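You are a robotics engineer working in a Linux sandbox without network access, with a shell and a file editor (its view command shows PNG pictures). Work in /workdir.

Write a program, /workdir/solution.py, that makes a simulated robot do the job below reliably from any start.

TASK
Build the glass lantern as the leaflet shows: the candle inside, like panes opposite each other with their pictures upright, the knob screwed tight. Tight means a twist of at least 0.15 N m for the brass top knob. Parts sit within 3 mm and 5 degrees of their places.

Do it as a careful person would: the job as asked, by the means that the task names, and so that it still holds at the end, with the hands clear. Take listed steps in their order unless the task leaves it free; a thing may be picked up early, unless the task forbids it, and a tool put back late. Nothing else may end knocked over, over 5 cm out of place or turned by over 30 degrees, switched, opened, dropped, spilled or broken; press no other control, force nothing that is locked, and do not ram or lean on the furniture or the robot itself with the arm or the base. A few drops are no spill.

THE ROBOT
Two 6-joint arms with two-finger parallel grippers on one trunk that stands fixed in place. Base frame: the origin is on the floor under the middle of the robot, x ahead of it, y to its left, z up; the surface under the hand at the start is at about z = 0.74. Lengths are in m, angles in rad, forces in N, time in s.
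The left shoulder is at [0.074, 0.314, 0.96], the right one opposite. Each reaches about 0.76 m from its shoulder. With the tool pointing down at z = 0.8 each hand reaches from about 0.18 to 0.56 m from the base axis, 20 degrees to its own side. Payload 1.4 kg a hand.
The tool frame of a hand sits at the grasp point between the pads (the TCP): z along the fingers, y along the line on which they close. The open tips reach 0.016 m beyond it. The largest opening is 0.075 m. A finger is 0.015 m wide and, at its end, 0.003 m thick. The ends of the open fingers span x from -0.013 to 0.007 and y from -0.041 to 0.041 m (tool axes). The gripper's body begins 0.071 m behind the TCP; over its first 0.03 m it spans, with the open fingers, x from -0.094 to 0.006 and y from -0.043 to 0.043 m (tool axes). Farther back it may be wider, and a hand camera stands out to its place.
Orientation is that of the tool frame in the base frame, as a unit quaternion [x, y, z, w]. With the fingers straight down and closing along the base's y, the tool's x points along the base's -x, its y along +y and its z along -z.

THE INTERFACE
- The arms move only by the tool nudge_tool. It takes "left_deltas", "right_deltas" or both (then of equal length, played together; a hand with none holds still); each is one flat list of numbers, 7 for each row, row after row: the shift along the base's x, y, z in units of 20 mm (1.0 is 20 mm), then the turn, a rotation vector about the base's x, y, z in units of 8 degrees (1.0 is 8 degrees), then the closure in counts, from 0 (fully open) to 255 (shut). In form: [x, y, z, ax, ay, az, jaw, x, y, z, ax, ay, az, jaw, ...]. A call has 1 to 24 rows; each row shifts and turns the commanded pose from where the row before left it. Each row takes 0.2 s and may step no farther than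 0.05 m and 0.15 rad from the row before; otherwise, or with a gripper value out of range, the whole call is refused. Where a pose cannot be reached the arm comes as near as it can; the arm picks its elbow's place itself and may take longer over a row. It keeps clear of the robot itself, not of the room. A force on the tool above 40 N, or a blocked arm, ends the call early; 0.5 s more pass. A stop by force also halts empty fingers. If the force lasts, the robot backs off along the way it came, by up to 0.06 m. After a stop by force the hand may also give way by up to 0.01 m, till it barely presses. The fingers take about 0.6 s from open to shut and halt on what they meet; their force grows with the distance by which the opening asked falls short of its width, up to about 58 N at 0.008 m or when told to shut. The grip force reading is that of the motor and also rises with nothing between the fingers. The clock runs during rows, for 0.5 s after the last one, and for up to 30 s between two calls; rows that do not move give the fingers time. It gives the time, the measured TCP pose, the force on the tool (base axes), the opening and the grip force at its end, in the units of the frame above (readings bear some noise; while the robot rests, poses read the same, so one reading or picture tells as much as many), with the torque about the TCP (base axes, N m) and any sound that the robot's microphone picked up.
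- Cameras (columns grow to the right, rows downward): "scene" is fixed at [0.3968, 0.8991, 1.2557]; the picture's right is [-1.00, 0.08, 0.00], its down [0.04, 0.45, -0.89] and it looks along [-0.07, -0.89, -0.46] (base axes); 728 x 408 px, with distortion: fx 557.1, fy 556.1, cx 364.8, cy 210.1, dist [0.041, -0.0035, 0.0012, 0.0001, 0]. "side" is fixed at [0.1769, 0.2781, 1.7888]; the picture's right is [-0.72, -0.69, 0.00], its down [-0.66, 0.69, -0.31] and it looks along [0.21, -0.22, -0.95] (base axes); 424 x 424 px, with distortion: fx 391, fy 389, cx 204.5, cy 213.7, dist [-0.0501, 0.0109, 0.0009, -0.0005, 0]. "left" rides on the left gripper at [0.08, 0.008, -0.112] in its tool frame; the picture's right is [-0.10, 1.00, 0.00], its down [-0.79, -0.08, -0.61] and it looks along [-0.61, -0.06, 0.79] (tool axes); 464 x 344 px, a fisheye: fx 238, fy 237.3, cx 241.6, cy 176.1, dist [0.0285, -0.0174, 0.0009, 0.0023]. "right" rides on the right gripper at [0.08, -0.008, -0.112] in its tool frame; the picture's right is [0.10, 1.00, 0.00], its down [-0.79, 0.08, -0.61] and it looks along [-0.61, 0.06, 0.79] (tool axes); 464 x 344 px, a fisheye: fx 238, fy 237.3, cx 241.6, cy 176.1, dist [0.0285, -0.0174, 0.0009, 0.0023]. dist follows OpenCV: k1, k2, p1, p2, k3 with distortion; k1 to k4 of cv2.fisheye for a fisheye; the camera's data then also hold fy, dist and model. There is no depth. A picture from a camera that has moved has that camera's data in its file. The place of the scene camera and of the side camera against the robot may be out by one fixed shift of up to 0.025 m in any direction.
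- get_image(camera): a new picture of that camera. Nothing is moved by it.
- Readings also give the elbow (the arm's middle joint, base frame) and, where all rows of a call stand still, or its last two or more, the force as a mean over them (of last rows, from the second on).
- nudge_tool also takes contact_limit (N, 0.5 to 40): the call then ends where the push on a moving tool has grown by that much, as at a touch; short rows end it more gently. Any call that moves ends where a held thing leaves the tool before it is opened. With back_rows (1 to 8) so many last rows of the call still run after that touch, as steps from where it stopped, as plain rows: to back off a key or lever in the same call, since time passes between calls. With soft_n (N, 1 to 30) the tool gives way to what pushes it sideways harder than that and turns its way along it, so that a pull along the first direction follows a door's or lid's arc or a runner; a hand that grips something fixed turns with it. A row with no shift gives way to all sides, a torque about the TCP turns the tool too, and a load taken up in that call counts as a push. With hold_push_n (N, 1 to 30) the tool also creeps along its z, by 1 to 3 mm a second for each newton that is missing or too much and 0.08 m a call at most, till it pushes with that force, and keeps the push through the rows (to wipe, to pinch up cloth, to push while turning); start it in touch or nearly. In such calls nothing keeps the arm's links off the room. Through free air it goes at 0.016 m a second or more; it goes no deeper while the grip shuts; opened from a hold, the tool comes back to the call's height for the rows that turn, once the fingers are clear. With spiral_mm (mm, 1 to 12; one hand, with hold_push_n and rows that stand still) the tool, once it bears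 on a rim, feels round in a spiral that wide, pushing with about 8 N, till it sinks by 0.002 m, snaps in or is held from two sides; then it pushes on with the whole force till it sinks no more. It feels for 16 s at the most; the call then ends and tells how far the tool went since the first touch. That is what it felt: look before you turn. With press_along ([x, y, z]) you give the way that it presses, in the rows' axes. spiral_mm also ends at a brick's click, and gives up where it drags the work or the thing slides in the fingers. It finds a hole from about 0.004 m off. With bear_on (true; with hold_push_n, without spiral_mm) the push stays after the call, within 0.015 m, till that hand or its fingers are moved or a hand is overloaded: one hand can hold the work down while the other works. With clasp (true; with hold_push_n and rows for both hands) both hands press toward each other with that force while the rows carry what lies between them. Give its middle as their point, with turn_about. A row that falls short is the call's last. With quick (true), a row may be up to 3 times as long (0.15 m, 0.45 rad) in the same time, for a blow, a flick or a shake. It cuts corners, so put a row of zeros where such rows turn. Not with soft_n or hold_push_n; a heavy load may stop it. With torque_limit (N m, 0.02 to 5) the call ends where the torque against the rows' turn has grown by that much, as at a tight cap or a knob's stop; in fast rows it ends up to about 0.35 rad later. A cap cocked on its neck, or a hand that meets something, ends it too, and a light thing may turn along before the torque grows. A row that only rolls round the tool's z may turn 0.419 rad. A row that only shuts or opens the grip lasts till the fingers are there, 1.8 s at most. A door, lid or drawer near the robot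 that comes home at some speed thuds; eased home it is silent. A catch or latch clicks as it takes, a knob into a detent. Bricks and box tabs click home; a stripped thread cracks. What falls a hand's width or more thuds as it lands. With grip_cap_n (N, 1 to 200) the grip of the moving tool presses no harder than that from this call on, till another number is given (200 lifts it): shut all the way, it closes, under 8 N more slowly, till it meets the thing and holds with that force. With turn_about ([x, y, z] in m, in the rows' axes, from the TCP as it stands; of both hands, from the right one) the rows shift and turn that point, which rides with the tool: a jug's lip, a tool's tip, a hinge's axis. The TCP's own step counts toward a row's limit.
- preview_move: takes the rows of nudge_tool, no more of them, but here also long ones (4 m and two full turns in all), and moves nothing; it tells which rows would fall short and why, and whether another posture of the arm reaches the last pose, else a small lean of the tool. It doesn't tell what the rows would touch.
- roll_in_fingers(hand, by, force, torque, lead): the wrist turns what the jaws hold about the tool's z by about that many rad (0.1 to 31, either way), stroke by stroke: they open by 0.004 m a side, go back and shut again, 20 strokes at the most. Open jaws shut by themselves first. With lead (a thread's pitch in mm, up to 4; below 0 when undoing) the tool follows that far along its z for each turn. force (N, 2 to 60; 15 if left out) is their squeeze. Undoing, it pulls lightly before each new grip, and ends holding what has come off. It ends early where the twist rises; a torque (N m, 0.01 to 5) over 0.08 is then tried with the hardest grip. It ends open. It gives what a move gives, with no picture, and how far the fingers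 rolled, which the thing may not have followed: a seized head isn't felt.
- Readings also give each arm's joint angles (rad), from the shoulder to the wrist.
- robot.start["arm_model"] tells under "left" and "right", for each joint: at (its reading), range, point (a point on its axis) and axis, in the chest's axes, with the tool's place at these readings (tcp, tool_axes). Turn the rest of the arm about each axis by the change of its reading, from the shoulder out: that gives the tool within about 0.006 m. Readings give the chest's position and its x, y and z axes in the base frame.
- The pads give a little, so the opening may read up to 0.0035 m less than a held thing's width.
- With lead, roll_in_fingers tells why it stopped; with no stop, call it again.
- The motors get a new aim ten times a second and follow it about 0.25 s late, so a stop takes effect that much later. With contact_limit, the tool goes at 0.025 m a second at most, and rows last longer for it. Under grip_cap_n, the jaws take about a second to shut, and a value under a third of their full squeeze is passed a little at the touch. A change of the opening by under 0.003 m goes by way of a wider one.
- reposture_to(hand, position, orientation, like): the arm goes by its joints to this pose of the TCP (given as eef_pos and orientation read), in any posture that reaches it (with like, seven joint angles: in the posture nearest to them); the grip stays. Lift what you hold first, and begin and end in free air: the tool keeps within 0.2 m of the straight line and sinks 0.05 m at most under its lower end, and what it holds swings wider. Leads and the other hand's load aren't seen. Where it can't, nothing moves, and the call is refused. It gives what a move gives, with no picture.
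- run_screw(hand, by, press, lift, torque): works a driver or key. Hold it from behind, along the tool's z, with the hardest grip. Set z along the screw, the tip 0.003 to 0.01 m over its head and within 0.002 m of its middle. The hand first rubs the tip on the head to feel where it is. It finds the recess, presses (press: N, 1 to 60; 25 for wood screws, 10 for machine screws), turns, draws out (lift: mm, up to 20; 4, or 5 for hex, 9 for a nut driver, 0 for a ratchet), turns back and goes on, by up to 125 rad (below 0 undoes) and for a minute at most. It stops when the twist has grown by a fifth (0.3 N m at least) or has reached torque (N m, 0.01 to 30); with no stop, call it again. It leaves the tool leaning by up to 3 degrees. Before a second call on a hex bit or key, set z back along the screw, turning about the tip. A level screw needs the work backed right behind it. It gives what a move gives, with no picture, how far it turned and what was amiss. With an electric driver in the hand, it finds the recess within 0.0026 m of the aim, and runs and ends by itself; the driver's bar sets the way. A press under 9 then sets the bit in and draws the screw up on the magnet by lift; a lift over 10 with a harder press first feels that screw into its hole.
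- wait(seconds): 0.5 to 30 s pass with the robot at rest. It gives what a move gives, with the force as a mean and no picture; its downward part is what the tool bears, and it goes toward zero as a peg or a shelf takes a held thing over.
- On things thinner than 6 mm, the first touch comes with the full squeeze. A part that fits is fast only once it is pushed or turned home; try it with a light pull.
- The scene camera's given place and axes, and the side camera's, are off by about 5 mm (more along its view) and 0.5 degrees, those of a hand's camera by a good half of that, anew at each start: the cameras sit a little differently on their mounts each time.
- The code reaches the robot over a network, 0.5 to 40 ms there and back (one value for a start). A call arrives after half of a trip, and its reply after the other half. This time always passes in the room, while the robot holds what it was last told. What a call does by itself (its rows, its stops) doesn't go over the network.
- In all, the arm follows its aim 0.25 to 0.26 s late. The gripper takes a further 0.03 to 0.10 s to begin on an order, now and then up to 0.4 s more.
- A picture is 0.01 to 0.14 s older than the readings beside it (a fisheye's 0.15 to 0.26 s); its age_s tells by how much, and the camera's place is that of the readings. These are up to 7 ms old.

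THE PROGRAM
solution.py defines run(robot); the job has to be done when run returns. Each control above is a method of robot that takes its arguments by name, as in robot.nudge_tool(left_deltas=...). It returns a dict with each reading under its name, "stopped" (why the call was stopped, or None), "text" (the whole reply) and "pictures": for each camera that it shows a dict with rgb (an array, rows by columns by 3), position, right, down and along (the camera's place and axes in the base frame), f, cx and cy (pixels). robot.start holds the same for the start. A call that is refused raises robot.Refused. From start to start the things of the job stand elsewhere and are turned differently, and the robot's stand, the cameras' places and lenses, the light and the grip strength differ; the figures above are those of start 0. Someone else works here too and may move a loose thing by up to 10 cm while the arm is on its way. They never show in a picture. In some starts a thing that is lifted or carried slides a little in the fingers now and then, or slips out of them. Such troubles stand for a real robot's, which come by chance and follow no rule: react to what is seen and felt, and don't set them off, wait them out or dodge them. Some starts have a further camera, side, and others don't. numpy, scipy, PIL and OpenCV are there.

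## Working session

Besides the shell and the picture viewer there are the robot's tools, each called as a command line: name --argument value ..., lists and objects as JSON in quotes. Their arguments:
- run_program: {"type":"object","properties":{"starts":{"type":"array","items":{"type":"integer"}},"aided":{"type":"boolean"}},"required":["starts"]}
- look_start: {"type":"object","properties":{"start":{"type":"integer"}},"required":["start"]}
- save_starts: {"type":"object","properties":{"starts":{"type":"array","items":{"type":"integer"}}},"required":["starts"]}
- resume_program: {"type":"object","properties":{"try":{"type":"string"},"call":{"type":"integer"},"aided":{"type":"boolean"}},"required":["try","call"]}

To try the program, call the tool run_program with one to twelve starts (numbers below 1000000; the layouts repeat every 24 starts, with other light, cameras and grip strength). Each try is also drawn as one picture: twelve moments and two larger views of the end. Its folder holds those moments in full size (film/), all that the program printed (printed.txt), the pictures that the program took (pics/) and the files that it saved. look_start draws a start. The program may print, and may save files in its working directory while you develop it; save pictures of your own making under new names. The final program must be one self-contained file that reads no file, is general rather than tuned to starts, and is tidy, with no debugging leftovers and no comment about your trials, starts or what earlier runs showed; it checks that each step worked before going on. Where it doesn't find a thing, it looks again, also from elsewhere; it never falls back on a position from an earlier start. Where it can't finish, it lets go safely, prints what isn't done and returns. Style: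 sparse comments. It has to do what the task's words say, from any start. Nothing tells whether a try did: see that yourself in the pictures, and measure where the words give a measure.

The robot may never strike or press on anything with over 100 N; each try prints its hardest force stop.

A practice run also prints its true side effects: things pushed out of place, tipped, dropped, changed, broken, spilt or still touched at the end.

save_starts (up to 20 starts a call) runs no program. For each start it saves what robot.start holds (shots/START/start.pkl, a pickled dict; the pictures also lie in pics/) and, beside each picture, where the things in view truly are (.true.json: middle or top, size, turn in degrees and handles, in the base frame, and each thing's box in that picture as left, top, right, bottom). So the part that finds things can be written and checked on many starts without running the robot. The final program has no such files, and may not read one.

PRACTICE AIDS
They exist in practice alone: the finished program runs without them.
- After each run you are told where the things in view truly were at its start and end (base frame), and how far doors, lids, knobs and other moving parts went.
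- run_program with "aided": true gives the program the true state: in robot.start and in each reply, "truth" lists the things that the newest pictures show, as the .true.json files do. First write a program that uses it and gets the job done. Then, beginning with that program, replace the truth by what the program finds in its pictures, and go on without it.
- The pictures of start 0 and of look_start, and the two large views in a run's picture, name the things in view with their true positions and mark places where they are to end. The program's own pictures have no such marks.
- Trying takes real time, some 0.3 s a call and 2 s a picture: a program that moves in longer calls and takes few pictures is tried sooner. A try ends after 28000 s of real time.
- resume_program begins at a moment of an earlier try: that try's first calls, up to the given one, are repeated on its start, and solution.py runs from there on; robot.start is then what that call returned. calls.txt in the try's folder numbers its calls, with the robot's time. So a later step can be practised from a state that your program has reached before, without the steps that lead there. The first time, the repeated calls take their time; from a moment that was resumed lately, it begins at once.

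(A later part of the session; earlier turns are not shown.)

```bash
cd /workdir; cat src/f_find.py src/g_bench.py
```

```text
# ---------------------------------------------------------------- finding things

class Thing:
    def __init__(self, name, shape, T=None):
        self.name, self.shape, self.pose = name, shape, T
        self.mark = self.seat = None
        self.play, self.lost, self.fallen, self.done = np.eye(4), False, False, False

    def lose(self, how):
        self.seat, self.play, self.lost, self.done = None, np.eye(4), True, False
        raise Trouble('the %s %s' % (self.name, how))

    @property
    def middle(self):
        return apply(self.pose, self.shape.middle)

    def distance(self, points):
        local = apply(inv(self.pose), np.atleast_2d(points))
        return np.min([solid.distance(local) for solid in self.shape.solids], 0)


def grid(half, step):
    line = np.arange(-round(half / step), round(half / step) + 1) * step
    return np.array(list(itertools.product(line, line, [0])))


def blobs(views, colour, height, size, count, depth=(0.15, 0.75)):
    """The places on a level plane where the views show the most distinct patches of this colour and size."""
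    xs, ys = np.arange(*depth, 0.005), np.arange(-0.72, 0.7, 0.005)
    cells = np.stack(np.meshgrid(xs, ys, [height], indexing='ij'), -1).reshape(len(xs), len(ys), 3)
    total, weight = np.zeros((2, len(xs), len(ys)))
    for view in views:
        seen = view.sees(cells.reshape(-1, 3)).reshape(total.shape) / (0.3 + norm(cells - view.eye, axis=2)) ** 4
        total += seen * view.sample(view.mask(colour), view.project(cells))
        weight += seen
    inner, outer = (cv2.GaussianBlur(total, (0, 0), s) / (cv2.GaussianBlur(weight, (0, 0), s) + 1) for s in (60 * size, 160 * size))
    contrast = inner - outer
    peaks = np.argwhere((contrast >= cv2.dilate(contrast, np.ones((5, 5)))) & (contrast > 0.04))
    return [cells[i, j] for i, j in sorted(peaks, key=lambda p: -contrast[tuple(p)])[:count]]


def filling(views, shape, T, shifts=np.zeros((1, 3)), others=()):
    """How well the shape's colour fills it in all views; middling where none of them tells."""
    scores, shown = np.moveaxis([view.fill(shape, T, shifts, others) for view in views], 1, 0)
    return ((scores * shown).sum(0) + 0.04) / (shown.sum(0) + 0.1)


def showing(views, shape, T, count, others=(), least=0.5):
    """The views that show the shape best."""
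    shown = [view.fill(shape, T, np.zeros((1, 3)), others)[1][0] for view in views]
    order = np.argsort([-part ** 2 / norm(view.eye - T[:3, 3]) for part, view in zip(shown, views)])
    return [views[i] for i in order[:count] if shown[i] > least]


def rest_spread(shape, T):
    """How closely a resting part's pose is known beforehand; panes lean in their slots."""
    if abs(T[2, 2]) > np.cos(0.08):
        return [0.004, 0.004, 2e-4, 0.03 if shape in PANES else 0.006, 0.006, 0.05]
    return [0.004, 0.004, 0.002, 0.03, 0.03, 0.05]


def search(views, shape, guesses, half, spread, others=()):
    """The best fit among some guesses, each of which may be off sideways by up to half; upright is likelier than lying."""
    found = []
    for T in guesses:
        for shifts in (grid(half, half / 4), grid(half / 4, half / 8)):
            scores = filling(views, shape, T, shifts, others) - 0.01 * norm(shifts, axis=1) / half
            T = shift(*shifts[scores.argmax()]) @ T
        found.append((scores.max(), T))
    stances = collections.defaultdict(list)
    for _, T in sorted(found, key=lambda item: -item[0]):
        stances[np.searchsorted([0.08, 1, 2.5], lean(T))].append(T)
    starts = guesses[:1] + [T for kind in stances.values() for T in kind[:2]]
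    fits = [Fit(views, shape, T, spread or rest_spread(shape, T), 8, others) for T in starts]
    for fit in fits:
        fit.fill = filling(views, shape, fit.pose, others=others)[0]
        fit.score = fit.match * max(fit.fill, 0) * (1 - 0.1 * min(1.6, lean(fit.pose)))
    return max(fits, key=lambda fit: fit.score)


def yaws(place, foot):
    return [pose(rz(a), [*place[:2], foot]) for a in np.arange(6) * np.pi / 12]


def tipped(shape, degrees):
    """The pose of a part tipped by so much, with its middle above the origin and its lowest point on the level."""
    T = pose(ry(rad(degrees))) @ shift(*-shape.middle)
    return shift(0, 0, -apply(T, shape.hull)[:, 2].min()) @ T


def settled(shape, T):
    """Where a round part comes to rest that is let go at a slant."""
    level = pose(rz(np.arctan2(T[1, 2], T[0, 2])), [*apply(T, shape.middle)[:2], apply(T, shape.hull)[:, 2].min()])
    return level @ tipped(shape, 90 * round(2 * lean(T) / np.pi))


def end_for_end(shape):
    return pose(rx(np.pi), 2 * shape.middle)


def resting(shape, place, slabs, fallen=False):
    """The ways in which a part may rest at a place: on the table, on a slab, across its edge, on its side or upside down."""
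    if shape in (PLINTH, ROOF):
        return yaws(place, TABLE + 0.012 * (shape is ROOF))
    height, foot = shape.bounds[1][2], shape.hull[shape.hull[:, 2] < 1e-4, 0].max()
    levels, found = {TABLE: 1}, []  # with the room that each leaves around the place
    for slab in sorted(slabs, key=lambda slab: slab.pose[2, 3]):
        local, half = apply(inv(slab.pose), place)[:2], slab.shape.solids[0].points.max(0)
        beyond, top, floor = abs(local) - half[:2], slab.pose[2, 3] + half[2], max(levels, key=levels.get)
        gap = norm(beyond.clip(0)) + min(beyond.max(), 0)
        if shape.folds > 4 and -0.008 < gap < foot + 0.012:
            way = np.sign(local) * (beyond.clip(0) if gap > 0 else beyond == beyond.max())
            tilt = np.arcsin(np.clip((top - floor) / (foot + np.clip(gap - 0.15 * height, 0, foot)), 0, 0.7))
            R = rz(heading(slab.pose) + np.arctan2(way[1], way[0])) @ ry(tilt)
            found.append(pose(R, [*(place - R[:, 2] * height / 2)[:2], floor + foot * np.sin(tilt)]))
        levels = {**{z: min(room, gap) for z, room in levels.items()}, top: foot - gap}
    for z, room in levels.items():
        level = shift(*place[:2], z)
        found += [level, level @ end_for_end(shape)][:1 + fallen] * int(shape.folds > 4 and room > foot - 0.012)
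        if (shape in (KNOB, CANDLE, POST) or shape is CUP and fallen) and room > min(0, max(levels.values()) - 1e-6):
            found += [level @ S @ tipped(shape, 90) for S in turns(12 if shape is KNOB else 24)[:12]]
            found += [level @ S @ tipped(shape, 74) for S in turns(12) if shape is KNOB and fallen]  # on its head and its foot
    return found


def wick_up(views, T):
    """A fallen candle's pose, or the same end for end, whichever has the thin line of the wick at its top."""
    def wick_shows(U):
        wick, total = np.outer(np.linspace(0.0385, 0.0415, 4), Z), 0
        for view in views:
            seen = view.sees(apply(U, wick)) & CANDLE.unhidden(wick, apply(inv(U), view.eye))
            lines = [cv2.morphologyEx(view.rgb[..., 1], kind, np.ones((5, 5))) for kind in (cv2.MORPH_BLACKHAT, cv2.MORPH_TOPHAT)]
            lines = cv2.dilate(np.maximum(*lines), np.ones((3, 3)))
            total += (view.sample(lines, view.project(apply(U, wick))[None])[0] - 12.0) @ seen
        return total

    return max((T, T @ end_for_end(CANDLE)), key=wick_shows)


def sight_slab(view, shape, place, half):
    """The plinth or the roof near a place, in a view whose pose is known only roughly."""
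    return search([view], shape, resting(shape, place, ()), half, [0.02] * 3 + [0.1] * 3)


def find_part(views, thing, others, slabs, depth):
    """The best fit of a part anywhere on the table, or None."""
    shape, fits = thing.shape, []
    size = max(0.025, 2 * shape.bounds[1][0])
    places = blobs(views, shape.colour, TABLE + 0.02, size, 12, depth) * (shape not in PANES)
    for place in [p for p in places if all(other.distance(p) > 0.004 for other in others)][:4]:
        near = showing(views, shape, shift(*place[:2], TABLE + 0.006), 4, others)
        if near:
            spread = [0.004, 0.004, 0.002, 0.1, 0.1, 0.1] if shape is ROOF else None
            guesses = resting(shape, place, slabs, thing.fallen)
            fits.append(search(near, shape, guesses, 0.01 + 0.05 * np.ptp(shape.hull, axis=0).max(), spread, others))
            if fits[-1].score > 0.45:
                break
    return max(fits, key=lambda fit: fit.score, default=None)


def find_boards(views):
    """The rack on the left and the plain board on the right."""
    found = []
    for shape, place in zip((RACK, BOARD), sorted(blobs(views, 'board', TABLE + 0.015, 0.25, 2), key=lambda p: -p[1])):
        T = shift(*place[:2], TABLE)
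        near = showing(views, shape, T, 5, least=0.3)
        found.append(search(near, shape, [T @ pose(rz(a)) for a in rad([-6, 0, 6])], 0.06, [0.01, 0.01, 0.002, 0.003, 0.003, 0.05]))
    return found


# ---------------------------------------------------------------- the bench

# Hand poses: the arm's inward swing, radius, height, and the hand's inward turn, outward tilt and roll (degrees).
SURVEY = [(-25, 0.28, 0.97, 0, -10, 0), (-15, 0.44, 0.96, 0, 20, 0), (0, 0.36, 0.96, 50, 0, 0), (15, 0.44, 0.96, 0, 20, 0),
          (20, 0.26, 0.97, 0, -10, 0), (42, 0.46, 0.96, 0, 25, 0), (45, 0.4, 0.96, -60, 10, -20), (50, 0.36, 0.96, 40, -10, 20)]
PARKED = (-45, 0.2, 0.98, 0, 0, 0)
RACK_ROW = (-0.096, -0.032, 0.032, 0.096)


def spot(arm, swing, radius, height, turn, tilt, roll):
    a = -arm.side * rad(swing)
    R = rz(a - arm.side * rad(turn)) @ ry(-rad(tilt)) @ rx(arm.side * rad(roll)) @ DOWN
    return pose(R, [0.06 + radius * np.cos(a), 0.3 * arm.side + radius * np.sin(a), height])


def fixture(name, *bodies):
    shape = Shape(None, 1)
    shape.solids = [Solid(points) for points in bodies]
    return Thing(name, shape, np.eye(4))


class Hand:
    """Points that stand for a hand and what it holds, each with the room that it needs."""

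    def __init__(self, jaw, shape=None, grip=None):
        fine = [FINGER_RIND[s] + s * jaw / 2 * Y for s in (-1, 1)] + ([apply(grip, shape.rind)] if shape else [])
        self.points = np.vstack(fine + [HAND_RIND])
        self.room = np.r_[np.zeros(sum(map(len, fine))), np.full(len(HAND_RIND), 0.005), np.full(4, 0.05)]


class Bench:
    """Both arms, what they know of the things on the table, and their ways among them."""

    def __init__(self, robot):
        self.robot, self.random = robot, np.random.default_rng(0)
        self.left, self.right = self.arms = Arm(robot, 'left'), Arm(robot, 'right')
        self.left.other, self.right.other = self.right, self.left
        self.calibration, self.surveyed, self.placed = None, False, False
        self.things, self.boards = [], []
        self.fixtures = [fixture('trunk', corners((-0.3, -0.425, 0.79), (0.155, 0.425, 0.85)), corners((-0.2, -0.1, 0.8), (0.1, 0.1, 1.5)))]

    # ---- moving

    def limbs(self, arm, q):
        joints = apply(arm.frame, chain(arm.side, q + arm.errors[:6])[0])
        return np.array([joints[2] + t * (joints[3] - joints[2]) for t in (0.5, 0.75, 1)] + [joints[4]])

    def clearance(self, arm, q, hand, skip=None, alone=True):
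        """The least gap, up to 3 cm, between the arm at these joint readings and anything else; alone, the other arm is parked."""
        points = np.vstack([apply(arm.tool(q), hand.points), self.limbs(arm, q)])
        joints, _, tool = chain(arm.side, q)
        own = norm(np.linspace(joints[1], joints[2], 12) - apply(tool, CAMERA.centre), axis=1).min() - 0.066
        least = min(0.03, own, (points[:, 2] - hand.room).min() - TABLE)
        low, high = points[:-4].min(0) - 0.04, points[:-4].max(0) + 0.04
        for thing in self.things + self.boards + self.fixtures:
            box = apply(thing.pose, thing.shape.hull)
            if thing not in (skip, arm.held) and (box.min(0) < high).all() and (box.max(0) > low).all():
                least = min(least, (thing.distance(points) - hand.room).min())
        other = arm.other
        if not alone and norm(other.tool()[:3, 3] - (low + high) / 2) < 0.5:
            bulk = np.vstack([self.limbs(other, other.q), apply(other.tool(), np.array([[-0.05, 0, -0.11], [0.06, 0, -0.12], [0, 0, -0.03]]))])
            least = min(least, (norm(points[:, None] - bulk, axis=2).min(1) - hand.room).min() - 0.07)
        return least

    @staticmethod
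    def steps(arm, a, b, stride):
        A, M, B = (chain(arm.side, q)[2] for q in (a, (a + b) / 2, b))
        length = norm((A - M)[:3, 3]) + norm((B - M)[:3, 3])
        count = int(max(length / stride, norm(b - a) / (3 * stride))) + 1
        return [a + (b - a) * (k + 1) / count for k in range(count)]

    def route(self, arm, goal):
        """Joint readings to pass through so that nothing is touched."""
        hand = Hand(max(arm.opening, arm.jaw), arm.held and arm.held.shape, arm.grip)
        ends = [(q, self.clearance(arm, q, hand, alone=False) - 0.002) for q in (arm.q, goal)]

        def clear(q):
            return self.clearance(arm, q, hand, alone=False) > min([0.02] + [gap + 0.04 * max(0, norm(q - end) - 0.04) for end, gap in ends])

        def free(a, b):
            steps = self.steps(arm, a, b, 0.012)
            return all(clear(steps[k]) for k in self.random.permutation(len(steps)))

        if free(arm.q, goal):
            return [goal]
        trees = [[arm.q]], [[goal]]
        for k in range(600):
            own, other = trees[k % 2], trees[1 - k % 2]
            centre = arm.q + (goal - arm.q) * self.random.uniform() if k % 3 else own[0][0]
            q = np.clip(centre + self.random.normal(0, 0.12 + k / 1200, 6) - [0, 0.08, 0.08, -0.1, 0, 0], LOWEST + [0.05, 0.05, 0.25, 0.05, 0.05, 0.05], HIGHEST - 0.05)
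            nearest = min(own, key=lambda way: norm(way[-1] - q))
            if clear(q) and free(nearest[-1], q):
                own.append(nearest + [q])
                for way in sorted(other, key=lambda way: norm(way[-1] - q))[:2]:
                    if free(q, way[-1]):
                        way = (own[-1] + way[::-1])[::-1 if k % 2 else 1]
                        for i in range(len(way) - 2, 0, -1):
                            way = way[:i] + way[i + 1:] if free(way[i - 1], way[i + 1]) else way
                        return way[1:]
        raise Trouble('no free way for the %s arm' % arm.name)

    def travel(self, arm, T, alone=True):
        goal = arm.solve(T)
        if leeway(goal) < -0.03:
            raise Trouble('out of reach for the %s arm' % arm.name)
        if alone and not arm.other.parked:
            self.park(arm.other)
        arm.parked, way = False, [arm.q] + self.route(arm, goal)
        path = []
        for a, b in zip(way, way[1:]):
            path += self.steps(arm, a, b, 0.02 if arm.held else 0.035) + [b]
        if not arm.follow(path):
            raise Trouble('the %s arm was stopped on its way' % arm.name)

    def park(self, arm):
        self.travel(arm, spot(arm, *PARKED), alone=False)
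        arm.parked = True

    # ---- looking

    def others(self, thing):
        return [other for other in self.things + self.boards[:1] if other is not thing and norm(other.middle - thing.middle) < 0.3]

    def slabs(self):
        """The flat things on which a part may lie."""
        return self.boards + [thing for thing in (self.plinth, self.roof) if thing.seat is None]

    def viewpoints(self, arm, things, distances, rises, worth=lambda way: 1):
        """Hand poses from which the things show well, the best first; worth rates the direction towards the camera."""
        centre, found = np.mean([thing.middle for thing in things], 0), []
        homeward = np.arctan2(0.3 * arm.side - centre[1], 0.06 - centre[0])
        marks = [(apply(thing.pose, thing.shape.rind[::len(thing.shape.rind) // 25]), self.others(thing)) for thing in things]
        for swing, rise, distance in itertools.product(rad(np.arange(-90, 91, 18)), rad(rises), distances):
            way = rz(homeward + swing) @ ry(-rise) @ X
            eye, shown = centre + distance * way, None
            for roll in rad([0, -45, 45, -90, 90]):
                R = rot(roll * way) @ rz(homeward + swing + np.pi) @ ry(rise - rad(73)) @ DOWN
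                T = pose(R, eye - R @ arm.mount[:3, 3])
                q = arm.solve(T)
                if leeway(q) > 0.05:
                    shown = shown or [~hidden(points, eye, others) for points, others in marks]
                    view = arm.foresee(q)
                    seen = [(view.sees(points) & free).mean() for (points, _), free in zip(marks, shown)]
                    found.append(((min(seen) + np.mean(seen)) * worth(way) / np.sqrt(distance) - abs(roll) / 30, T))
        hand = Hand(FULL_OPENING, arm.held and arm.held.shape, arm.grip)
        return (T for _, T in sorted(found, key=lambda item: -item[0]) if self.clearance(arm, arm.solve(T), hand) > 0.02)

    def look_at(self, arm, things, distance, count):
        """Pictures of the things from different sides."""
        views, tried, arm.jaw = [], [], arm.jaw if arm.held else FULL_OPENING
        for T in self.viewpoints(arm, things, (distance, 1.2 * distance), (40, 55, 70), lambda way: 1 + way[2] / 2):
            if all(norm((T @ arm.mount)[:3, 3] - eye) > 0.3 * distance for eye in tried):
                tried.append((T @ arm.mount)[:3, 3])
                with contextlib.suppress(Trouble):
                    self.travel(arm, T)
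                    views.append(arm.look())
                if len(views) == count or len(tried) > count + 3:
                    break
        return views

    def nearest_arm(self, thing):
        return min((arm for arm in self.arms if not arm.held), key=lambda arm: norm(arm.middle - thing.middle))

    def resight(self, thing, views, half=0.008):
        """Refits a loose thing near its known place; tells whether it is there."""
        shape, others = thing.shape, self.others(thing)
        starts = [levelled(thing.pose) if lean(thing.pose) < 0.08 and shape not in PANES else thing.pose]
        starts += resting(shape, thing.middle, self.slabs(), thing.fallen) if shape.folds > 4 and len(views) > 1 else []
        fit = search(views, shape, starts, half, None, others) if views else None
        if not fit or fit.match * fit.fill < 0.25:
            return False
        found = wick_up(views, fit.pose) if shape is CANDLE and (thing.fallen or lean(fit.pose) > 1) and len(views) > 1 else fit.pose
        thing.pose, thing.lost = aligned(found, thing.pose, shape.folds), False
        return True

    def inspect(self, thing):
        return self.resight(thing, self.look_at(self.nearest_arm(thing), [thing], 0.13 + 0.5 * norm(np.ptp(thing.shape.hull, axis=0)), 2))

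    def sweep(self, arm):
        """Pictures of the arm's side of the table, from new places each time."""
        jitter, views, arm.jaw, arm.swept = arm.swept, [], FULL_OPENING, True
        for place in SURVEY:
            T = spot(arm, *place + jitter * self.random.uniform(-1, 1, 6) * [8, 0.02, 0, 10, 0, 0])
            if self.clearance(arm, arm.solve(T), Hand(FULL_OPENING)) > 0.02 and leeway(arm.solve(T)) > -0.03:
                with contextlib.suppress(Trouble):
                    self.travel(arm, T)
                    views.append(arm.look())
        return views

    def locate(self, thing, views):
        """Searches the views for a thing that may lie anywhere; tells whether something like it shows."""
        others = [other for other in self.things if other is not thing and not other.lost]
        fit = find_part(views, thing, others, self.slabs(), self.depth)
        if fit and fit.score > 0.15:
            thing.pose = fit.pose
        return bool(fit and fit.score > 0.15)

    def refit_boards(self, views):
        """Follows the boards, and with the rack what stands in it."""
        for board in self.boards:
            near = showing(views, board.shape, board.pose, 4, least=0.3)
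            fit = near and search(near, board.shape, [board.pose], 0.11, [0.01, 0.01, 0.001, 0.003, 0.003, 0.1])
            if fit and fit.score > 0.3:
                for thing in self.posts + self.panes:
                    if thing.seat is None and lean(thing.pose) < 0.2 and board.distance(thing.pose[:3, 3]) < 0.002:
                        thing.pose = fit.pose @ inv(board.pose) @ thing.pose
                board.pose = fit.pose

    def find(self, thing):
        """Looks for a lost thing: near its last place first, then all over the table."""
        views = self.look_at(self.nearest_arm(thing), [thing], 0.27, 3)
        for arm in [None] + [arm for arm in self.arms if not arm.held] * 2:
            views += self.sweep(arm) if arm else []
            self.refit_boards(views)
            was = thing.pose
            if self.resight(thing, showing(views, thing.shape, thing.pose, 3, self.others(thing), 0.3)) and self.inspect(thing):
                return
            if self.locate(thing, views) and self.inspect(thing):
                return
            thing.pose = was
        thing.lose('cannot be found')

    def calibrate(self, views):
        """Finds the plinth and the roof, and from their sightings the errors of both arms."""
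        self.calibration, self.plinth, self.roof, sightings = Calibration(self.arms), Thing('plinth', PLINTH), Thing('roof', ROOF), []
        for arm in self.arms:
            own = [view for view in views if view.arm is arm]
            arm.find_fingers(own[:5])
            arm.tint = table_tint(own)
            for place in blobs(own, 'dark', TABLE + 0.024, 0.14, 3):
                for view in showing(own, PLINTH, shift(*place[:2], TABLE), 5, least=0.7):
                    fits = [(sight_slab(view, thing.shape, place, 0.04), thing) for thing in (self.plinth, self.roof)]
                    fit, thing = max(fits, key=lambda item: item[0].match)
                    if fit.match > 0.65 and fit.count > 200:
                        sightings.append((view, thing, fit))
        for view, thing, fit in sorted(sightings, key=lambda item: (item[1] is self.roof, -item[2].match)):
            near = [other for other in (self.plinth, self.roof) if other.pose is not None and norm((fit.pose - other.pose)[:3, 3]) < 0.1]
            if near == [thing] and fit.match > 0.78 or not near and thing.pose is None:
                self.calibration.add(view, thing, fit)
        for view in views:
            view.place()
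        if self.plinth.pose is None or self.roof.pose is None:
            raise Trouble('the plinth or the roof does not show')

    def survey(self):
        """Looks over the table with both hands and finds all parts."""
        views = self.sweep(self.left) + self.sweep(self.right)
        self.calibrate(views)
        self.boards = [Thing(name, shape, fit.pose) for name, shape, fit in zip(('rack', 'board'), (RACK, BOARD), find_boards(views))]
        rack = self.boards[0].pose
        self.posts = [Thing('post', POST, rack @ shift(x, -0.08, 0.018)) for x in RACK_ROW]
        self.panes = [Thing('pane', PANES[0], rack @ pose(ry(0.05) @ rz(np.pi / 2), [x, 0.04, 0.006])) for x in RACK_ROW]
        self.things = [self.plinth, self.roof] + self.posts + self.panes
        oranges = []
        for pane in self.panes:
            near = showing(views, pane.shape, pane.pose, 3, self.others(pane), 0.2)
            oranges.append(np.subtract(*[filling(near, shape, pane.pose, others=self.others(pane))[0] for shape in PANES]))
        for k in np.argsort(oranges)[:2]:
            self.panes[k].shape = PANES[1]
        x, y = rack[0, 3], rack[1, 3] - 0.3
        self.depth = x - 0.21, x + 0.24
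        wedge = [(x + dx, y + dy, z) for dx, z in ((0.19, TABLE), (0.39, TABLE), (0.39, 1.01)) for dy in (-0.25, 0.25)]
        self.fixtures[1:] = [fixture('leaflet', wedge)]
        small = [Thing(*kind, shift(x, y, TABLE)) for kind in (('cup', CUP), ('candle', CANDLE), ('cowl', COWL), ('knob', KNOB))]
        self.cup, self.candle, self.cowl, self.knob = small
        for thing in small:
            thing.lost = not self.locate(thing, views)
            self.things.append(thing)
        for thing in sorted(small, key=lambda thing: thing.middle[1]):
            thing.lost = thing.lost or not self.inspect(thing)
        self.surveyed = True
```

```bash
cd /workdir; cat src/h_hands.py src/j_job.py
```

```text
# ---------------------------------------------------------------- handling

# Width in the jaws, height of the pads, lowest level for the fingers, the way along which they come and go,
# squeeze, and how far above its seat the part first meets the lantern.
Hold = collections.namedtuple('Hold', 'width height lowest approach force entry')
HOLDS = {
    'plinth': Hold(0.044, 0.02, 0.016, 0.028, 45, 0),
    'cup': Hold(0.052, 0.019, 0.0138, 0.028, 45, 0.012),
    'candle': Hold(0.0404, 0.03, 0.0235, 0.028, 40, 0.0205),
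    'post': Hold(0.018, 0.1, 0, 0.042, 45, 0.011),
    'pane': Hold(0.003, 0.093, 0, 0.042, 50, 0.131),
    'roof': Hold(0.04, 0.022, 0.0145, 0.028, 45, 0.011),
    'cowl': Hold(0.056, 0.006, 0.0015, 0.024, 45, 0.026),
    'knob': Hold(0.028, 0.0195, 0.006, 0.024, 40, 0.004),
}
PITCHES = (0, -10, 10, -20, 20, -30, 30, -40, 40, -50, 50)
ACROSS = (90, -90, 70, -70, 110, -110, 60, -60, 125, -125, 135, -135, 140, 155, 180)  # for parts that have toppled
WATCHED = ('post', 'pane', 'roof')  # the holding hand's camera shows too little of how these go in
HOVER, LIFT = 0.014, 0.025
FIRM, IN_JAWS = (0.002, 4e-4, 1.5e-4, 0.004, 0.002, 0.004), (0.003, 4e-4, 0.002, 0.005, 0.04, 0.005)
Plan = collections.namedtuple('Plan', 'cost arm grasp lean start end')


def up(height):
    return shift(0, 0, height)


def lifted(T, height):
    """The shift that lifts a thing out of its place: along its axis if it stands, else straight up."""
    return shift(*height * (T[:3, 2] if lean(T) < 0.2 else Z))


def back(T, distance):
    return T @ shift(0, 0, -distance)


def grasps(thing, pitch):
    """Tool poses in the thing's frame, with the jaws closing along its y; a lying part may be taken with the very tips."""
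    hold, R, found = HOLDS[thing.name], ry(rad(pitch)) @ DOWN, []
    height = min(hold.height, thing.shape.bounds[1][2] - 0.012) if lean(thing.pose) > 2.5 else hold.height
    for pad in (0.008, 0.012) if lean(thing.pose) > 1 else (0.008,):
        p = height * Z - R @ [-0.002, 0, pad]
        fingers = apply(pose(R, p), FINGER_RIND[1])
        lift = max(0, hold.lowest - fingers[abs(fingers[:, 0]) < thing.shape.bounds[1][0] + 0.008, 2].min()) * (pitch in PITCHES)
        if thing.name == 'pane':  # the fingers have to fit between the posts
            found += [pose(R, p - (0.022 + 0.00085 * pitch) * X)] * (-40 <= pitch <= 0)
        elif lift < 0.01:
            found += [pose(R, p + [0, y, lift]) for y in ((-0.048, 0.048) if thing.shape is PLINTH else (0,))]
    return found


def squared(grip, grasp):
    """The grip without what the jaws rule out: the part can only slide and pitch between them."""
    return inv(grasp) @ twist(untwist(grasp @ grip) * [1, 0, 1, 0, 1, 0])


def rolled(T):
    """A round part's pose, turned about its axis so that its y is level."""
    return T @ pose(rz(np.arctan2(T[2, 1], T[2, 0])))


def jaws_for(thing, gap):
    return min(FULL_OPENING, HOLDS[thing.name].width + gap)


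def stance(thing, angle):
    """The thing's pose once the jaws have shut, and the opening to start from; a pane can be tipped towards the robot in its slot."""
    level = rz(heading(thing.pose))
    T = pose(level @ rx(rad(angle) * np.sign(level[0, 1])), thing.pose[:3, 3]) if thing.name == 'pane' else thing.pose
    return T, jaws_for(thing, 0.016 + 0.24 * norm((T - thing.pose)[:3, 2]))


class Hands(Bench):
    """Picking parts up and putting them down, by sight."""

    def holder(self, thing):
        return next((arm for arm in self.arms if arm.held is thing), None)

    def rise(self, thing):
        """How far the thing has to be lifted to come free."""
        aboard = thing is not self.plinth and abs(apply(inv(self.plinth.pose), thing.middle)[:2]).max() < 0.07
        return max(LIFT, aboard * (HOLDS[thing.name].entry + HOVER))

    def best_turn(self, arm, thing, T, jaw, grasp, rise):
        """The turn of the thing's pose T that suits the grasp best, and its cost."""
        options, hand, approach = [], Hand(jaw), HOLDS[thing.name].approach
        for S in turns(thing.shape.folds):
            tool = T @ S @ grasp
            q = arm.solve(tool)
            slack = leeway(q)
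            if slack > 0.02:
                slack = min(slack, leeway(arm.solve(lifted(T, rise) @ tool)), leeway(arm.solve(back(tool, approach))))
            if slack > 0.02:
                options.append((0.02 / slack + 0.05 * abs(q[5]) + 2 * abs(tool[2, 1]), T @ S, tool))
        best = np.inf, None
        for cost, U, tool in sorted(options, key=lambda item: item[0]):
            if cost + 0.2 < best[0] and self.clearance(arm, arm.solve(tool), hand, thing) > 0:
                gap = min(self.clearance(arm, arm.solve(P), hand, thing) for P in (up(0.01) @ tool, back(tool, approach)))
                if gap > 0.002 and cost + 0.002 / min(gap, 0.01) < best[0]:
                    best = cost + 0.002 / min(gap, 0.01), U
        return best

    def plan(self, thing, goal, rise, pitches=PITCHES, arms=None):
        """The best way for one arm to take the thing from where it is to the goal, or None."""
        best, hull = Plan(np.inf, *[None] * 5), apply(thing.pose, thing.shape.hull)
        sunk = -min(0, hull[:, 2].min() - TABLE, self.boards[1].distance(hull).min())
        angles = (0, 3, 5, 7) if thing.name == 'pane' else (0,)
        ends = [np.eye(4)] + [end_for_end(POST)] * (thing.shape is POST and lean(thing.pose) > 1)
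        for angle, pitch, arm, flip in itertools.product(angles, pitches, arms or self.arms, ends):
            cost, (T, jaw) = abs(pitch) / 60 + angle / 30, stance(thing, angle)
            T = rolled(T) if thing.shape.folds > 4 and lean(T) > 0.1 else T @ flip
            for grasp in grasps(thing, pitch) if cost + 0.5 < best.cost else ():
                first, start = self.best_turn(arm, thing, up(sunk) @ T, jaw, grasp, self.rise(thing))
                if cost + first < best.cost:
                    last, end = self.best_turn(arm, thing, goal, jaws_for(thing, 0.016), grasp, rise)
                    best = min(best, Plan(cost + first + last, arm, grasp, angle, start, end), key=lambda plan: plan.cost)
        return best if best.arm else None

    @staticmethod
    def close_in(arm, tool, distance):
        """Brings the open fingers along their own direction to this pose."""
        arm.settle(back(tool, distance), 0.0015)
        arm.engaged = True
        arm.settle(back(tool, 0.012), 0.0015)
        arm.slide(tool, 0.004)
        arm.settle(tool)

    def pick(self, thing, plan):
        """Takes the thing as planned, unless it turns out to lie otherwise."""
        arm, hold = plan.arm, HOLDS[thing.name]
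        flip = end_for_end(thing.shape) if thing.pose[:3, 2] @ plan.start[:3, 2] < 0 else np.eye(4)
        planned = thing.pose = aligned(thing.pose @ flip, plan.start, thing.shape.folds)
        tool, arm.jaw = plan.start @ plan.grasp, stance(thing, plan.lean)[1]
        stations = [back(plan.grasp, d) for d in (0.07, 0.055) if leeway(arm.solve(back(tool, d))) > 0.01][:1]
        stations.append(back(plan.grasp, min(0.03, hold.approach)))
        if thing.name == 'pane':  # edge on, it would hardly show
            stations = [shift(0, -0.055 * np.sign(planned[0, 1]), 0) @ back(plan.grasp, hold.approach)]
        for station in stations:
            self.travel(arm, stance(thing, plan.lean)[0] @ station)
            if not self.resight(thing, [arm.look()]):
                thing.lose('is not where it was')
            off = untwist(inv(planned) @ thing.pose)
            if norm(off[:3]) > 0.008 or norm(off[3:]) > 0.15:
                return
        start, arm.jaw = stance(thing, plan.lean)
        tool, lift = start @ plan.grasp, lifted(start, self.rise(thing))
        arm.line(tool, lift @ tool, 0.01)
        if thing.name == 'pane':
            self.travel(arm, back(tool, hold.approach))
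        self.close_in(arm, tool, hold.approach if thing.name == 'pane' else 0.024)
        arm.set_jaw(0, grip_cap_n=hold.force)
        arm.set_jaw(0)
        if not -0.0045 < arm.opening - hold.width < 0.003 or arm.opening < 4e-4:
            self.let_go(arm, jaws_for(thing, 0.03))
            thing.lose('was missed')
        arm.held, arm.plan, arm.grip, arm.width = thing, plan, squared(inv(arm.tool()) @ start, plan.grasp), arm.opening
        if not arm.slide(lift @ arm.tool(), 0.005):
            raise Trouble('the %s could not be lifted' % thing.name)
        if thing.name not in WATCHED:
            self.sight_held(arm, [arm.look()], True)

    def sight_held(self, arm, views, fresh=False):
        """Refits the held part; only a clearly better match, with enough of the part in sight, counts as a slip."""
        thing, tool = arm.held, arm.tool()
        last, start, others = tool @ arm.grip, tool @ squared(arm.grip, arm.plan.grasp), self.others(thing)
        fit = Fit(views, thing.shape, start, IN_JAWS if fresh and len(views) > 1 else FIRM, 4, others, last)
        usual, count = (0, 0) if fresh else (arm.sighted.match, arm.sighted.count)
        if not fresh:
            kept = Fit(views, thing.shape, last, FIXED, 1, others)
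            fit = fit if fit.match > max(kept.match + 0.06, 0.75 * usual) and fit.count > 0.55 * count else kept
        if fresh or fit.match < 0.85 * usual:
            slips = [(0, 0, 0), (0.004, 0, 0), (-0.004, 0, 0), (0, 0.005, 0), (0, -0.004, 0), (0, 0, 0.07), (0, 0, -0.07)]
            slips += [(x, z, a) for x in (-0.006, 0.006) for z in (0, 0.01) for a in (-0.15, 0, 0.15)] * int(fit.match < 0.4)
            seeds = [tool @ twist([x, 0, z, 0, a, 0]) @ arm.grip for x, z, a in slips]
            best = max((Fit(views, thing.shape, start, IN_JAWS, 8, others, seed) for seed in seeds), key=lambda fit: fit.match)
            doubt = 0.07 + 0.6 / np.sqrt(best.count + 1) + 0.4 * min(0.2, norm(untwist(inv(start) @ best.pose)[3:]))
            if best.match > max(fit.match + doubt, 0.75 * usual) and best.count > max(0.7 * fit.count, 0.55 * count):
                fit = best
        if fresh and thing.name in ('post', 'pane'):  # their long edges tell nothing of a slide along them
            best = max((Fit(views, thing.shape, fit.pose @ up(-z), IN_JAWS, 4, others) for z in (0.007, 0.014, 0.021, 0.028)), key=lambda fit: fit.match)
            fit = best if best.match > fit.match + 0.05 and best.count > 0.7 * fit.count and len(views) > 1 else fit
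        arm.grip, arm.sighted, thing.pose = inv(tool) @ fit.pose, fit if fresh else arm.sighted, fit.pose
        return fit

    @staticmethod
    def let_go(arm, opening):
        arm.held = None
        arm.set_jaw(opening)
        ways = [back(arm.tool(), distance) for distance in (0.045, 0.037, 0.03, 0.022, 0.01)]
        arm.slide(next((T for T in ways if leeway(arm.solve(T)) > 0.01), ways[-1]), 0.008)
        arm.engaged = False

    def disengage(self):
        """Takes each hand that holds nothing off whatever its fingers are around."""
        for arm in self.arms:
            if arm.engaged and not arm.held:
                self.let_go(arm, min(FULL_OPENING, arm.opening + 0.014))

    def set_down(self, arm, goal):
        """Puts the held part down on a level surface."""
        thing = arm.held
        self.travel(arm, up(LIFT) @ goal @ inv(arm.grip))
        self.sight_held(arm, [arm.look()], thing.name in WATCHED)
        tool = goal @ inv(arm.grip)
        arm.slide(up(0.008) @ tool)
        arm.settle(up(0.008) @ tool)
        arm.slide(up(-0.003) @ tool, 0.003, contact_limit=16)
        self.let_go(arm, jaws_for(thing, 0.012))
        rocks = thing.shape.folds > 4 and lean(goal) > 0.1
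        thing.pose = settled(thing.shape, goal) if rocks else goal
        if not (self.inspect(thing) if rocks else self.resight(thing, [arm.look()])):
            thing.lose('is not where it was put')


# ---------------------------------------------------------------- the job

YAWS = rad(np.arange(0, 90, 15))
SLANT = 14


class Builder(Fitter):
    def reach(self, arm, thing, T, pitches):
        """How easily the arm brings the thing down to T, with only the trunk in its way."""
        def ease(tool):
            gap = self.fixtures[0].distance(apply(back(tool, hold.approach), HAND_RIND)).min() - 0.007
            return min(15 * gap, *(leeway(arm.solve(up(h) @ tool)) for h in (0, max(hold.entry + HOVER, hold.approach))))

        hold = HOLDS[thing.name]
        return max(ease(T @ S @ grasps(thing, pitch)[0]) - abs(pitch) / 400 for pitch in pitches for S in turns(thing.shape.folds))

    def stroke(self, x, y):
        """How far a hand could turn above the knob of a lantern that stood here."""
        above, grasp = shift(x, y, TABLE + THREAD + HOLDS['knob'].approach) @ KNOB_SEAT, grasps(self.knob, 0)[0]
        runs = (itertools.groupby(2 * [leeway(arm.solve(above @ S @ grasp)) > 0.04 for S in turns(18)]) for arm in self.arms)
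        return max(sum(run) for _, run in itertools.chain(*runs)) * np.pi / 9

    def in_way(self, thing, site):
        """How far the thing keeps from the plinth's edge, were the plinth at the site."""
        outline = apply(inv(site) @ thing.pose, thing.shape.rind)[:, :2]
        return abs(outline).max(1).min() - 0.07

    def sites(self):
        """Places for the lantern with room around them and within easy reach, the best first."""
        found, small, stroke = [], [self.cup, self.candle, self.cowl, self.knob], functools.cache(self.stroke)
        for x, y, yaw in itertools.product(np.arange(0.25, 0.44, 0.015), np.arange(-0.09, 0.22, 0.015), YAWS):
            T = pose(rz(yaw), [x, y, TABLE])
            room = min(0.03, apply(T, PLINTH.hull)[:, 0].min() - self.depth[0] + 0.015, self.in_way(self.roof, T))
            room = min([room] + [self.in_way(board, T) for board in self.boards if room > 0.008])
            if room > 0.008 and stroke(x, y):
                ease = min(self.reach(self.left, self.panes[0], T @ seat, PITCHES[:1] + PITCHES[1:8:2]) for seat in PANE_SEATS)
                ease = min(ease, self.reach(self.right, self.roof, T @ ROOF_SEAT, (0, -20, 20)), 0.2)
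                ease += min(0, 10 * ease) + 0.05 * min(stroke(x, y), 3)
                crowd = [thing for thing in small if self.in_way(thing, T) < 0.022]
                ease += 0.15 * np.sin(2 * yaw)  # set corner first, all walls face the watching hand
                found.append((ease + 2 * room - 0.03 * len(crowd) - 0.03 * norm((T - self.plinth.pose)[:3, 3]), crowd, T))
        return sorted(found, key=lambda item: -item[0])

    def spots(self, thing, site):
        """Free level places for a part, those that both arms reach best first."""
        found, radius = [], 0.07 if thing.shape is POST else thing.shape.bounds[1][0]
        for x, y in itertools.product(np.arange(self.depth[0] + radius + 0.025, 0.56, 0.02), np.arange(-0.45, 0.3, 0.02)):
            place = np.array([x, y, TABLE + 0.011])
            rack, board = (board.distance(place - 0.005 * Z)[0] for board in self.boards)
            inside = (self.boards[1].shape.bounds[1] - abs(apply(inv(self.boards[1].pose), place)))[:2].min()
            room = min(other.distance(place + 0.008 * Z)[0] for other in self.things + self.fixtures[1:] if other is not thing)
            room = min(room, rack, abs(apply(inv(site), place)[:2]).max() - 0.09, board + 0.01 if inside < 0 else inside + 0.02) - radius
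            if room > 0.022:
                cost = max(np.hypot(x - 0.06, y - 0.3), np.hypot(x - 0.06, y + 0.3)) - min(room, 0.05)
                found.append((cost, shift(x, y, TABLE + 0.012 * (inside > 0))))
        return [T for _, T in sorted(found, key=lambda item: item[0])]

    def fetch(self, thing, goal, rise, pitches=PITCHES):
        """Picks the thing up with a grasp that suits the goal too, or returns None if there is no such grasp."""
        for arm in self.arms:
            if arm.held not in (None, thing):
                self.set_down(arm, arm.plan.start)
        for _ in range(5):
            if arm := self.holder(thing):
                askew = thing.shape.folds > 4 and norm(untwist(arm.grip @ arm.plan.grasp) * [1, 1, 1, 0.05, 0.05, 0.05]) > 0.007
                grasp = up(0.003) @ inv(arm.grip) if askew else arm.plan.grasp
                end = self.best_turn(arm, thing, goal, jaws_for(thing, 0.016), grasp, rise)[1]
                return None if end is None else arm.plan._replace(end=end)
            plan = self.plan(thing, goal, rise, pitches)
            if plan is None:
                return None
            self.pick(thing, plan)
        raise Trouble('the %s keeps moving' % thing.name)

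    def stage(self, thing, site, suits=lambda: True):
        """Moves the thing to a free spot: one that suits, or else one from which more can be done.

        The hand cannot lie flat enough for a full quarter turn, so a toppled part is let go at a slant and rocks the rest of the way."""
        def slanted(degrees):
            return [T @ S @ tipped(thing.shape, degrees) for T in spots[::3] for S in turns(8)]

        def rises():
            return thing.shape.folds > 4 and bool(self.plan(thing, thing.pose, LIFT))

        spots = [T for T in self.spots(thing, site) if norm((T - thing.pose)[:3, 3]) > 0.05]
        spots, rounds = spots[:20] + spots[20::max(1, len(spots) // 40)], []
        toppled, inverted = lean(thing.pose) > 1, lean(thing.pose) > 2.5
        if rises() or thing.shape.folds > 4 and self.holder(thing):
            rounds += [(spots, PITCHES, suits), (spots, PITCHES, None)] * (not toppled) + [(slanted(SLANT), PITCHES, None)]
        if toppled:
            rounds += [(slanted(88)[:80], ACROSS, None)] * (inverted and thing in (self.cup, self.cowl))  # narrow rims
            rounds += [(slanted(90 + SLANT * inverted), ACROSS, lambda: rises() or suits())] + [(slanted(180), ACROSS, None)] * inverted
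        for goals, pitches, good in rounds:
            for T in goals:
                thing.pose, was = settled(thing.shape, T), thing.pose
                worthwhile, thing.pose = not good or good(), was
                plan = worthwhile and self.fetch(thing, T, LIFT, pitches)
                if plan:
                    return self.set_down(plan.arm, plan.end)
        raise Trouble('there is no way to carry the %s' % thing.name)

    def place_plinth(self):
        """Clears a site and moves the plinth there; both arms then take their bearings on it."""
        sites, options = self.sites(), []
        for yaw in YAWS:
            for worth, crowd, site in [option for option in sites if abs(heading(option[2]) - yaw) < 0.01][:8]:
                if self.plan(self.plinth, site, LIFT) and (cost := self.choose_sides(site)[0]) < 50:
                    options.append((worth - 0.03 * cost, crowd, site))
                    break
        if not options:
            raise Trouble('there is no place for the lantern')
        _, crowd, site = max(options, key=lambda option: option[0])
        for thing in crowd:
            self.stage(thing, site)
        plan = self.fetch(self.plinth, site, LIFT)
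        if plan is None:
            raise Trouble('there is no way to carry the plinth')
        self.set_down(plan.arm, plan.end)
        for view in self.look_at(self.left, [self.plinth], 0.26, 3) + self.look_at(self.right, [self.plinth], 0.26, 2):
            view.place()
            fit = search([view], PLINTH, [self.plinth.pose], 0.01, [0.01] * 3 + [0.05] * 3, self.others(self.plinth))
            if fit.match > 0.75:
                self.calibration.add(view, self.plinth, fit)
        cost, self.sides = self.choose_sides(self.plinth.pose)
        if cost > 50:
            raise Trouble('not all sides of the plinth can be reached')
        self.placed = True

    def bring(self, thing, seat):
        """Picks the part up for its seat, by way of free spots where one grasp will not do."""
        pitches = (0,) if thing is self.knob else PITCHES + (60, -60, 70, -70) * (thing.shape is POST)
        task = thing, self.plinth.pose @ seat, HOLDS[thing.name].entry + HOVER, pitches
        for _ in range(4):
            plan = self.fetch(*task)
            if plan:
                return plan
            self.stage(thing, self.plinth.pose, lambda: self.plan(*task))
        raise Trouble('there is no way to carry the %s' % thing.name)

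    def fit_in(self, thing, seat):
        seat = aligned(seat, inv(self.plinth.pose) @ thing.pose, thing.shape.folds)
        if self.sits(thing, seat):
            self.proven += (thing,)
        else:
            if thing.name in ('pane', 'roof'):
                self.true_walls()
            thing.seat, plan = None, self.bring(thing, seat)
            arm, seat = plan.arm, aligned(seat, inv(self.plinth.pose) @ plan.end, thing.shape.folds)
            if not self.insert(arm, seat):
                if thing.shape.folds > 4:
                    self.stage(thing, self.plinth.pose)
                raise Trouble('the %s would not go in' % thing.name)
            self.proven = ()
            if thing is not self.knob:
                self.let_go(arm, jaws_for(thing, 0.012))
                thing.pose = self.plinth.pose @ seat
                if not self.sits(thing, seat, [arm.look()] + [arm.other.look() for _ in range(thing.name in WATCHED)]):
                    thing.lose('does not sit in its place')
        thing.seat, thing.pose = seat, self.plinth.pose @ seat
        if thing is self.knob:
            self.screw()
        thing.done = True

    def choose_sides(self, site):
        """The cost and the seats of the easiest way to set the panes: like ones opposite, the one nearer the watching hand last."""
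        def cost(order):
            hiding = sum((site @ PANE_SEATS[k])[1, 3] - site[1, 3] for i, k in enumerate(order) if (k + 2) % 4 in order[:i])
            return sum(plans[i][k].cost if plans[i][k] else 100 for i, k in enumerate(order)) + 10 * hiding

        things, self.things = self.things, []
        plans = [[self.plan(pane, site @ seat, HOLDS['pane'].entry + HOVER) for seat in PANE_SEATS] for pane in self.panes]
        self.things = things
        best = min((order for order in itertools.permutations(range(4))
                    if len({(pane.shape, k % 2) for pane, k in zip(self.panes, order)}) == 2), key=cost)
        return cost(best), [PANE_SEATS[k] for k in best]

    def agenda(self):
        """The leaflet's steps, in their order, each until it is done: what it is called and how it goes."""
        while not self.surveyed:
            yield 'finding the parts', self.survey
        while not self.placed:
            yield 'the plinth', self.place_plinth
        parts = [(self.cup, CUP_SEAT), (self.candle, CANDLE_SEAT), *zip(self.posts, POST_SEATS), *zip(self.panes, self.sides),
                 (self.roof, ROOF_SEAT), (self.cowl, COWL_SEAT), (self.knob, KNOB_SEAT @ up(THREAD))]
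        while todo := [(thing, seat) for thing, seat in parts if not thing.done]:
            yield 'the ' + todo[0][0].name, functools.partial(self.fit_in, *todo[0])

    def attempt(self, step):
        """Looks for whatever has gone astray, then takes the step."""
        self.disengage()
        loose = [thing for thing in self.things if thing.seat is None and thing.name not in ('post', 'pane') and not self.holder(thing)]
        for arm in self.arms:
            for thing in loose * (arm.bumped and not (arm.held and arm.held.name in WATCHED)):  # one of them may have been moved
                thing.lost |= norm(thing.middle - arm.tool()[:3, 3]) < 0.22
            arm.bumped = False
        for thing in self.things:
            if thing.lost:
                self.find(thing)
                self.set_plinth(self.plinth.pose)
        step()

    def build(self):
        """Works through the agenda; returns what could not be done, if anything."""
        failures = collections.Counter()
        for name, step in self.agenda():
            try:
                self.attempt(step)
            except Exception as trouble:
                failures.update([name, (name, str(trouble))])
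                if failures[name] > 7 or failures[name, str(trouble)] > 3:
                    return '%s and all steps after it, as %s' % (name, trouble)
                print('Trying again: %s.' % trouble)

    def withdraw(self):
        """Puts back whatever is still held and takes the hands away."""
        for arm in sorted(self.arms, key=lambda arm: arm.held is not None):
            try:
                self.disengage()
                if arm.held:
                    self.set_down(arm, arm.plan.start)
                self.park(arm)
            except Exception as trouble:
                print('The %s hand is not clear: %s.' % (arm.name, trouble))


def run(robot):
    builder = Builder(robot)
    undone = builder.build()
    builder.withdraw()
    print('Not done: %s.' % undone if undone else 'The lantern is built and its knob is tight.')
```

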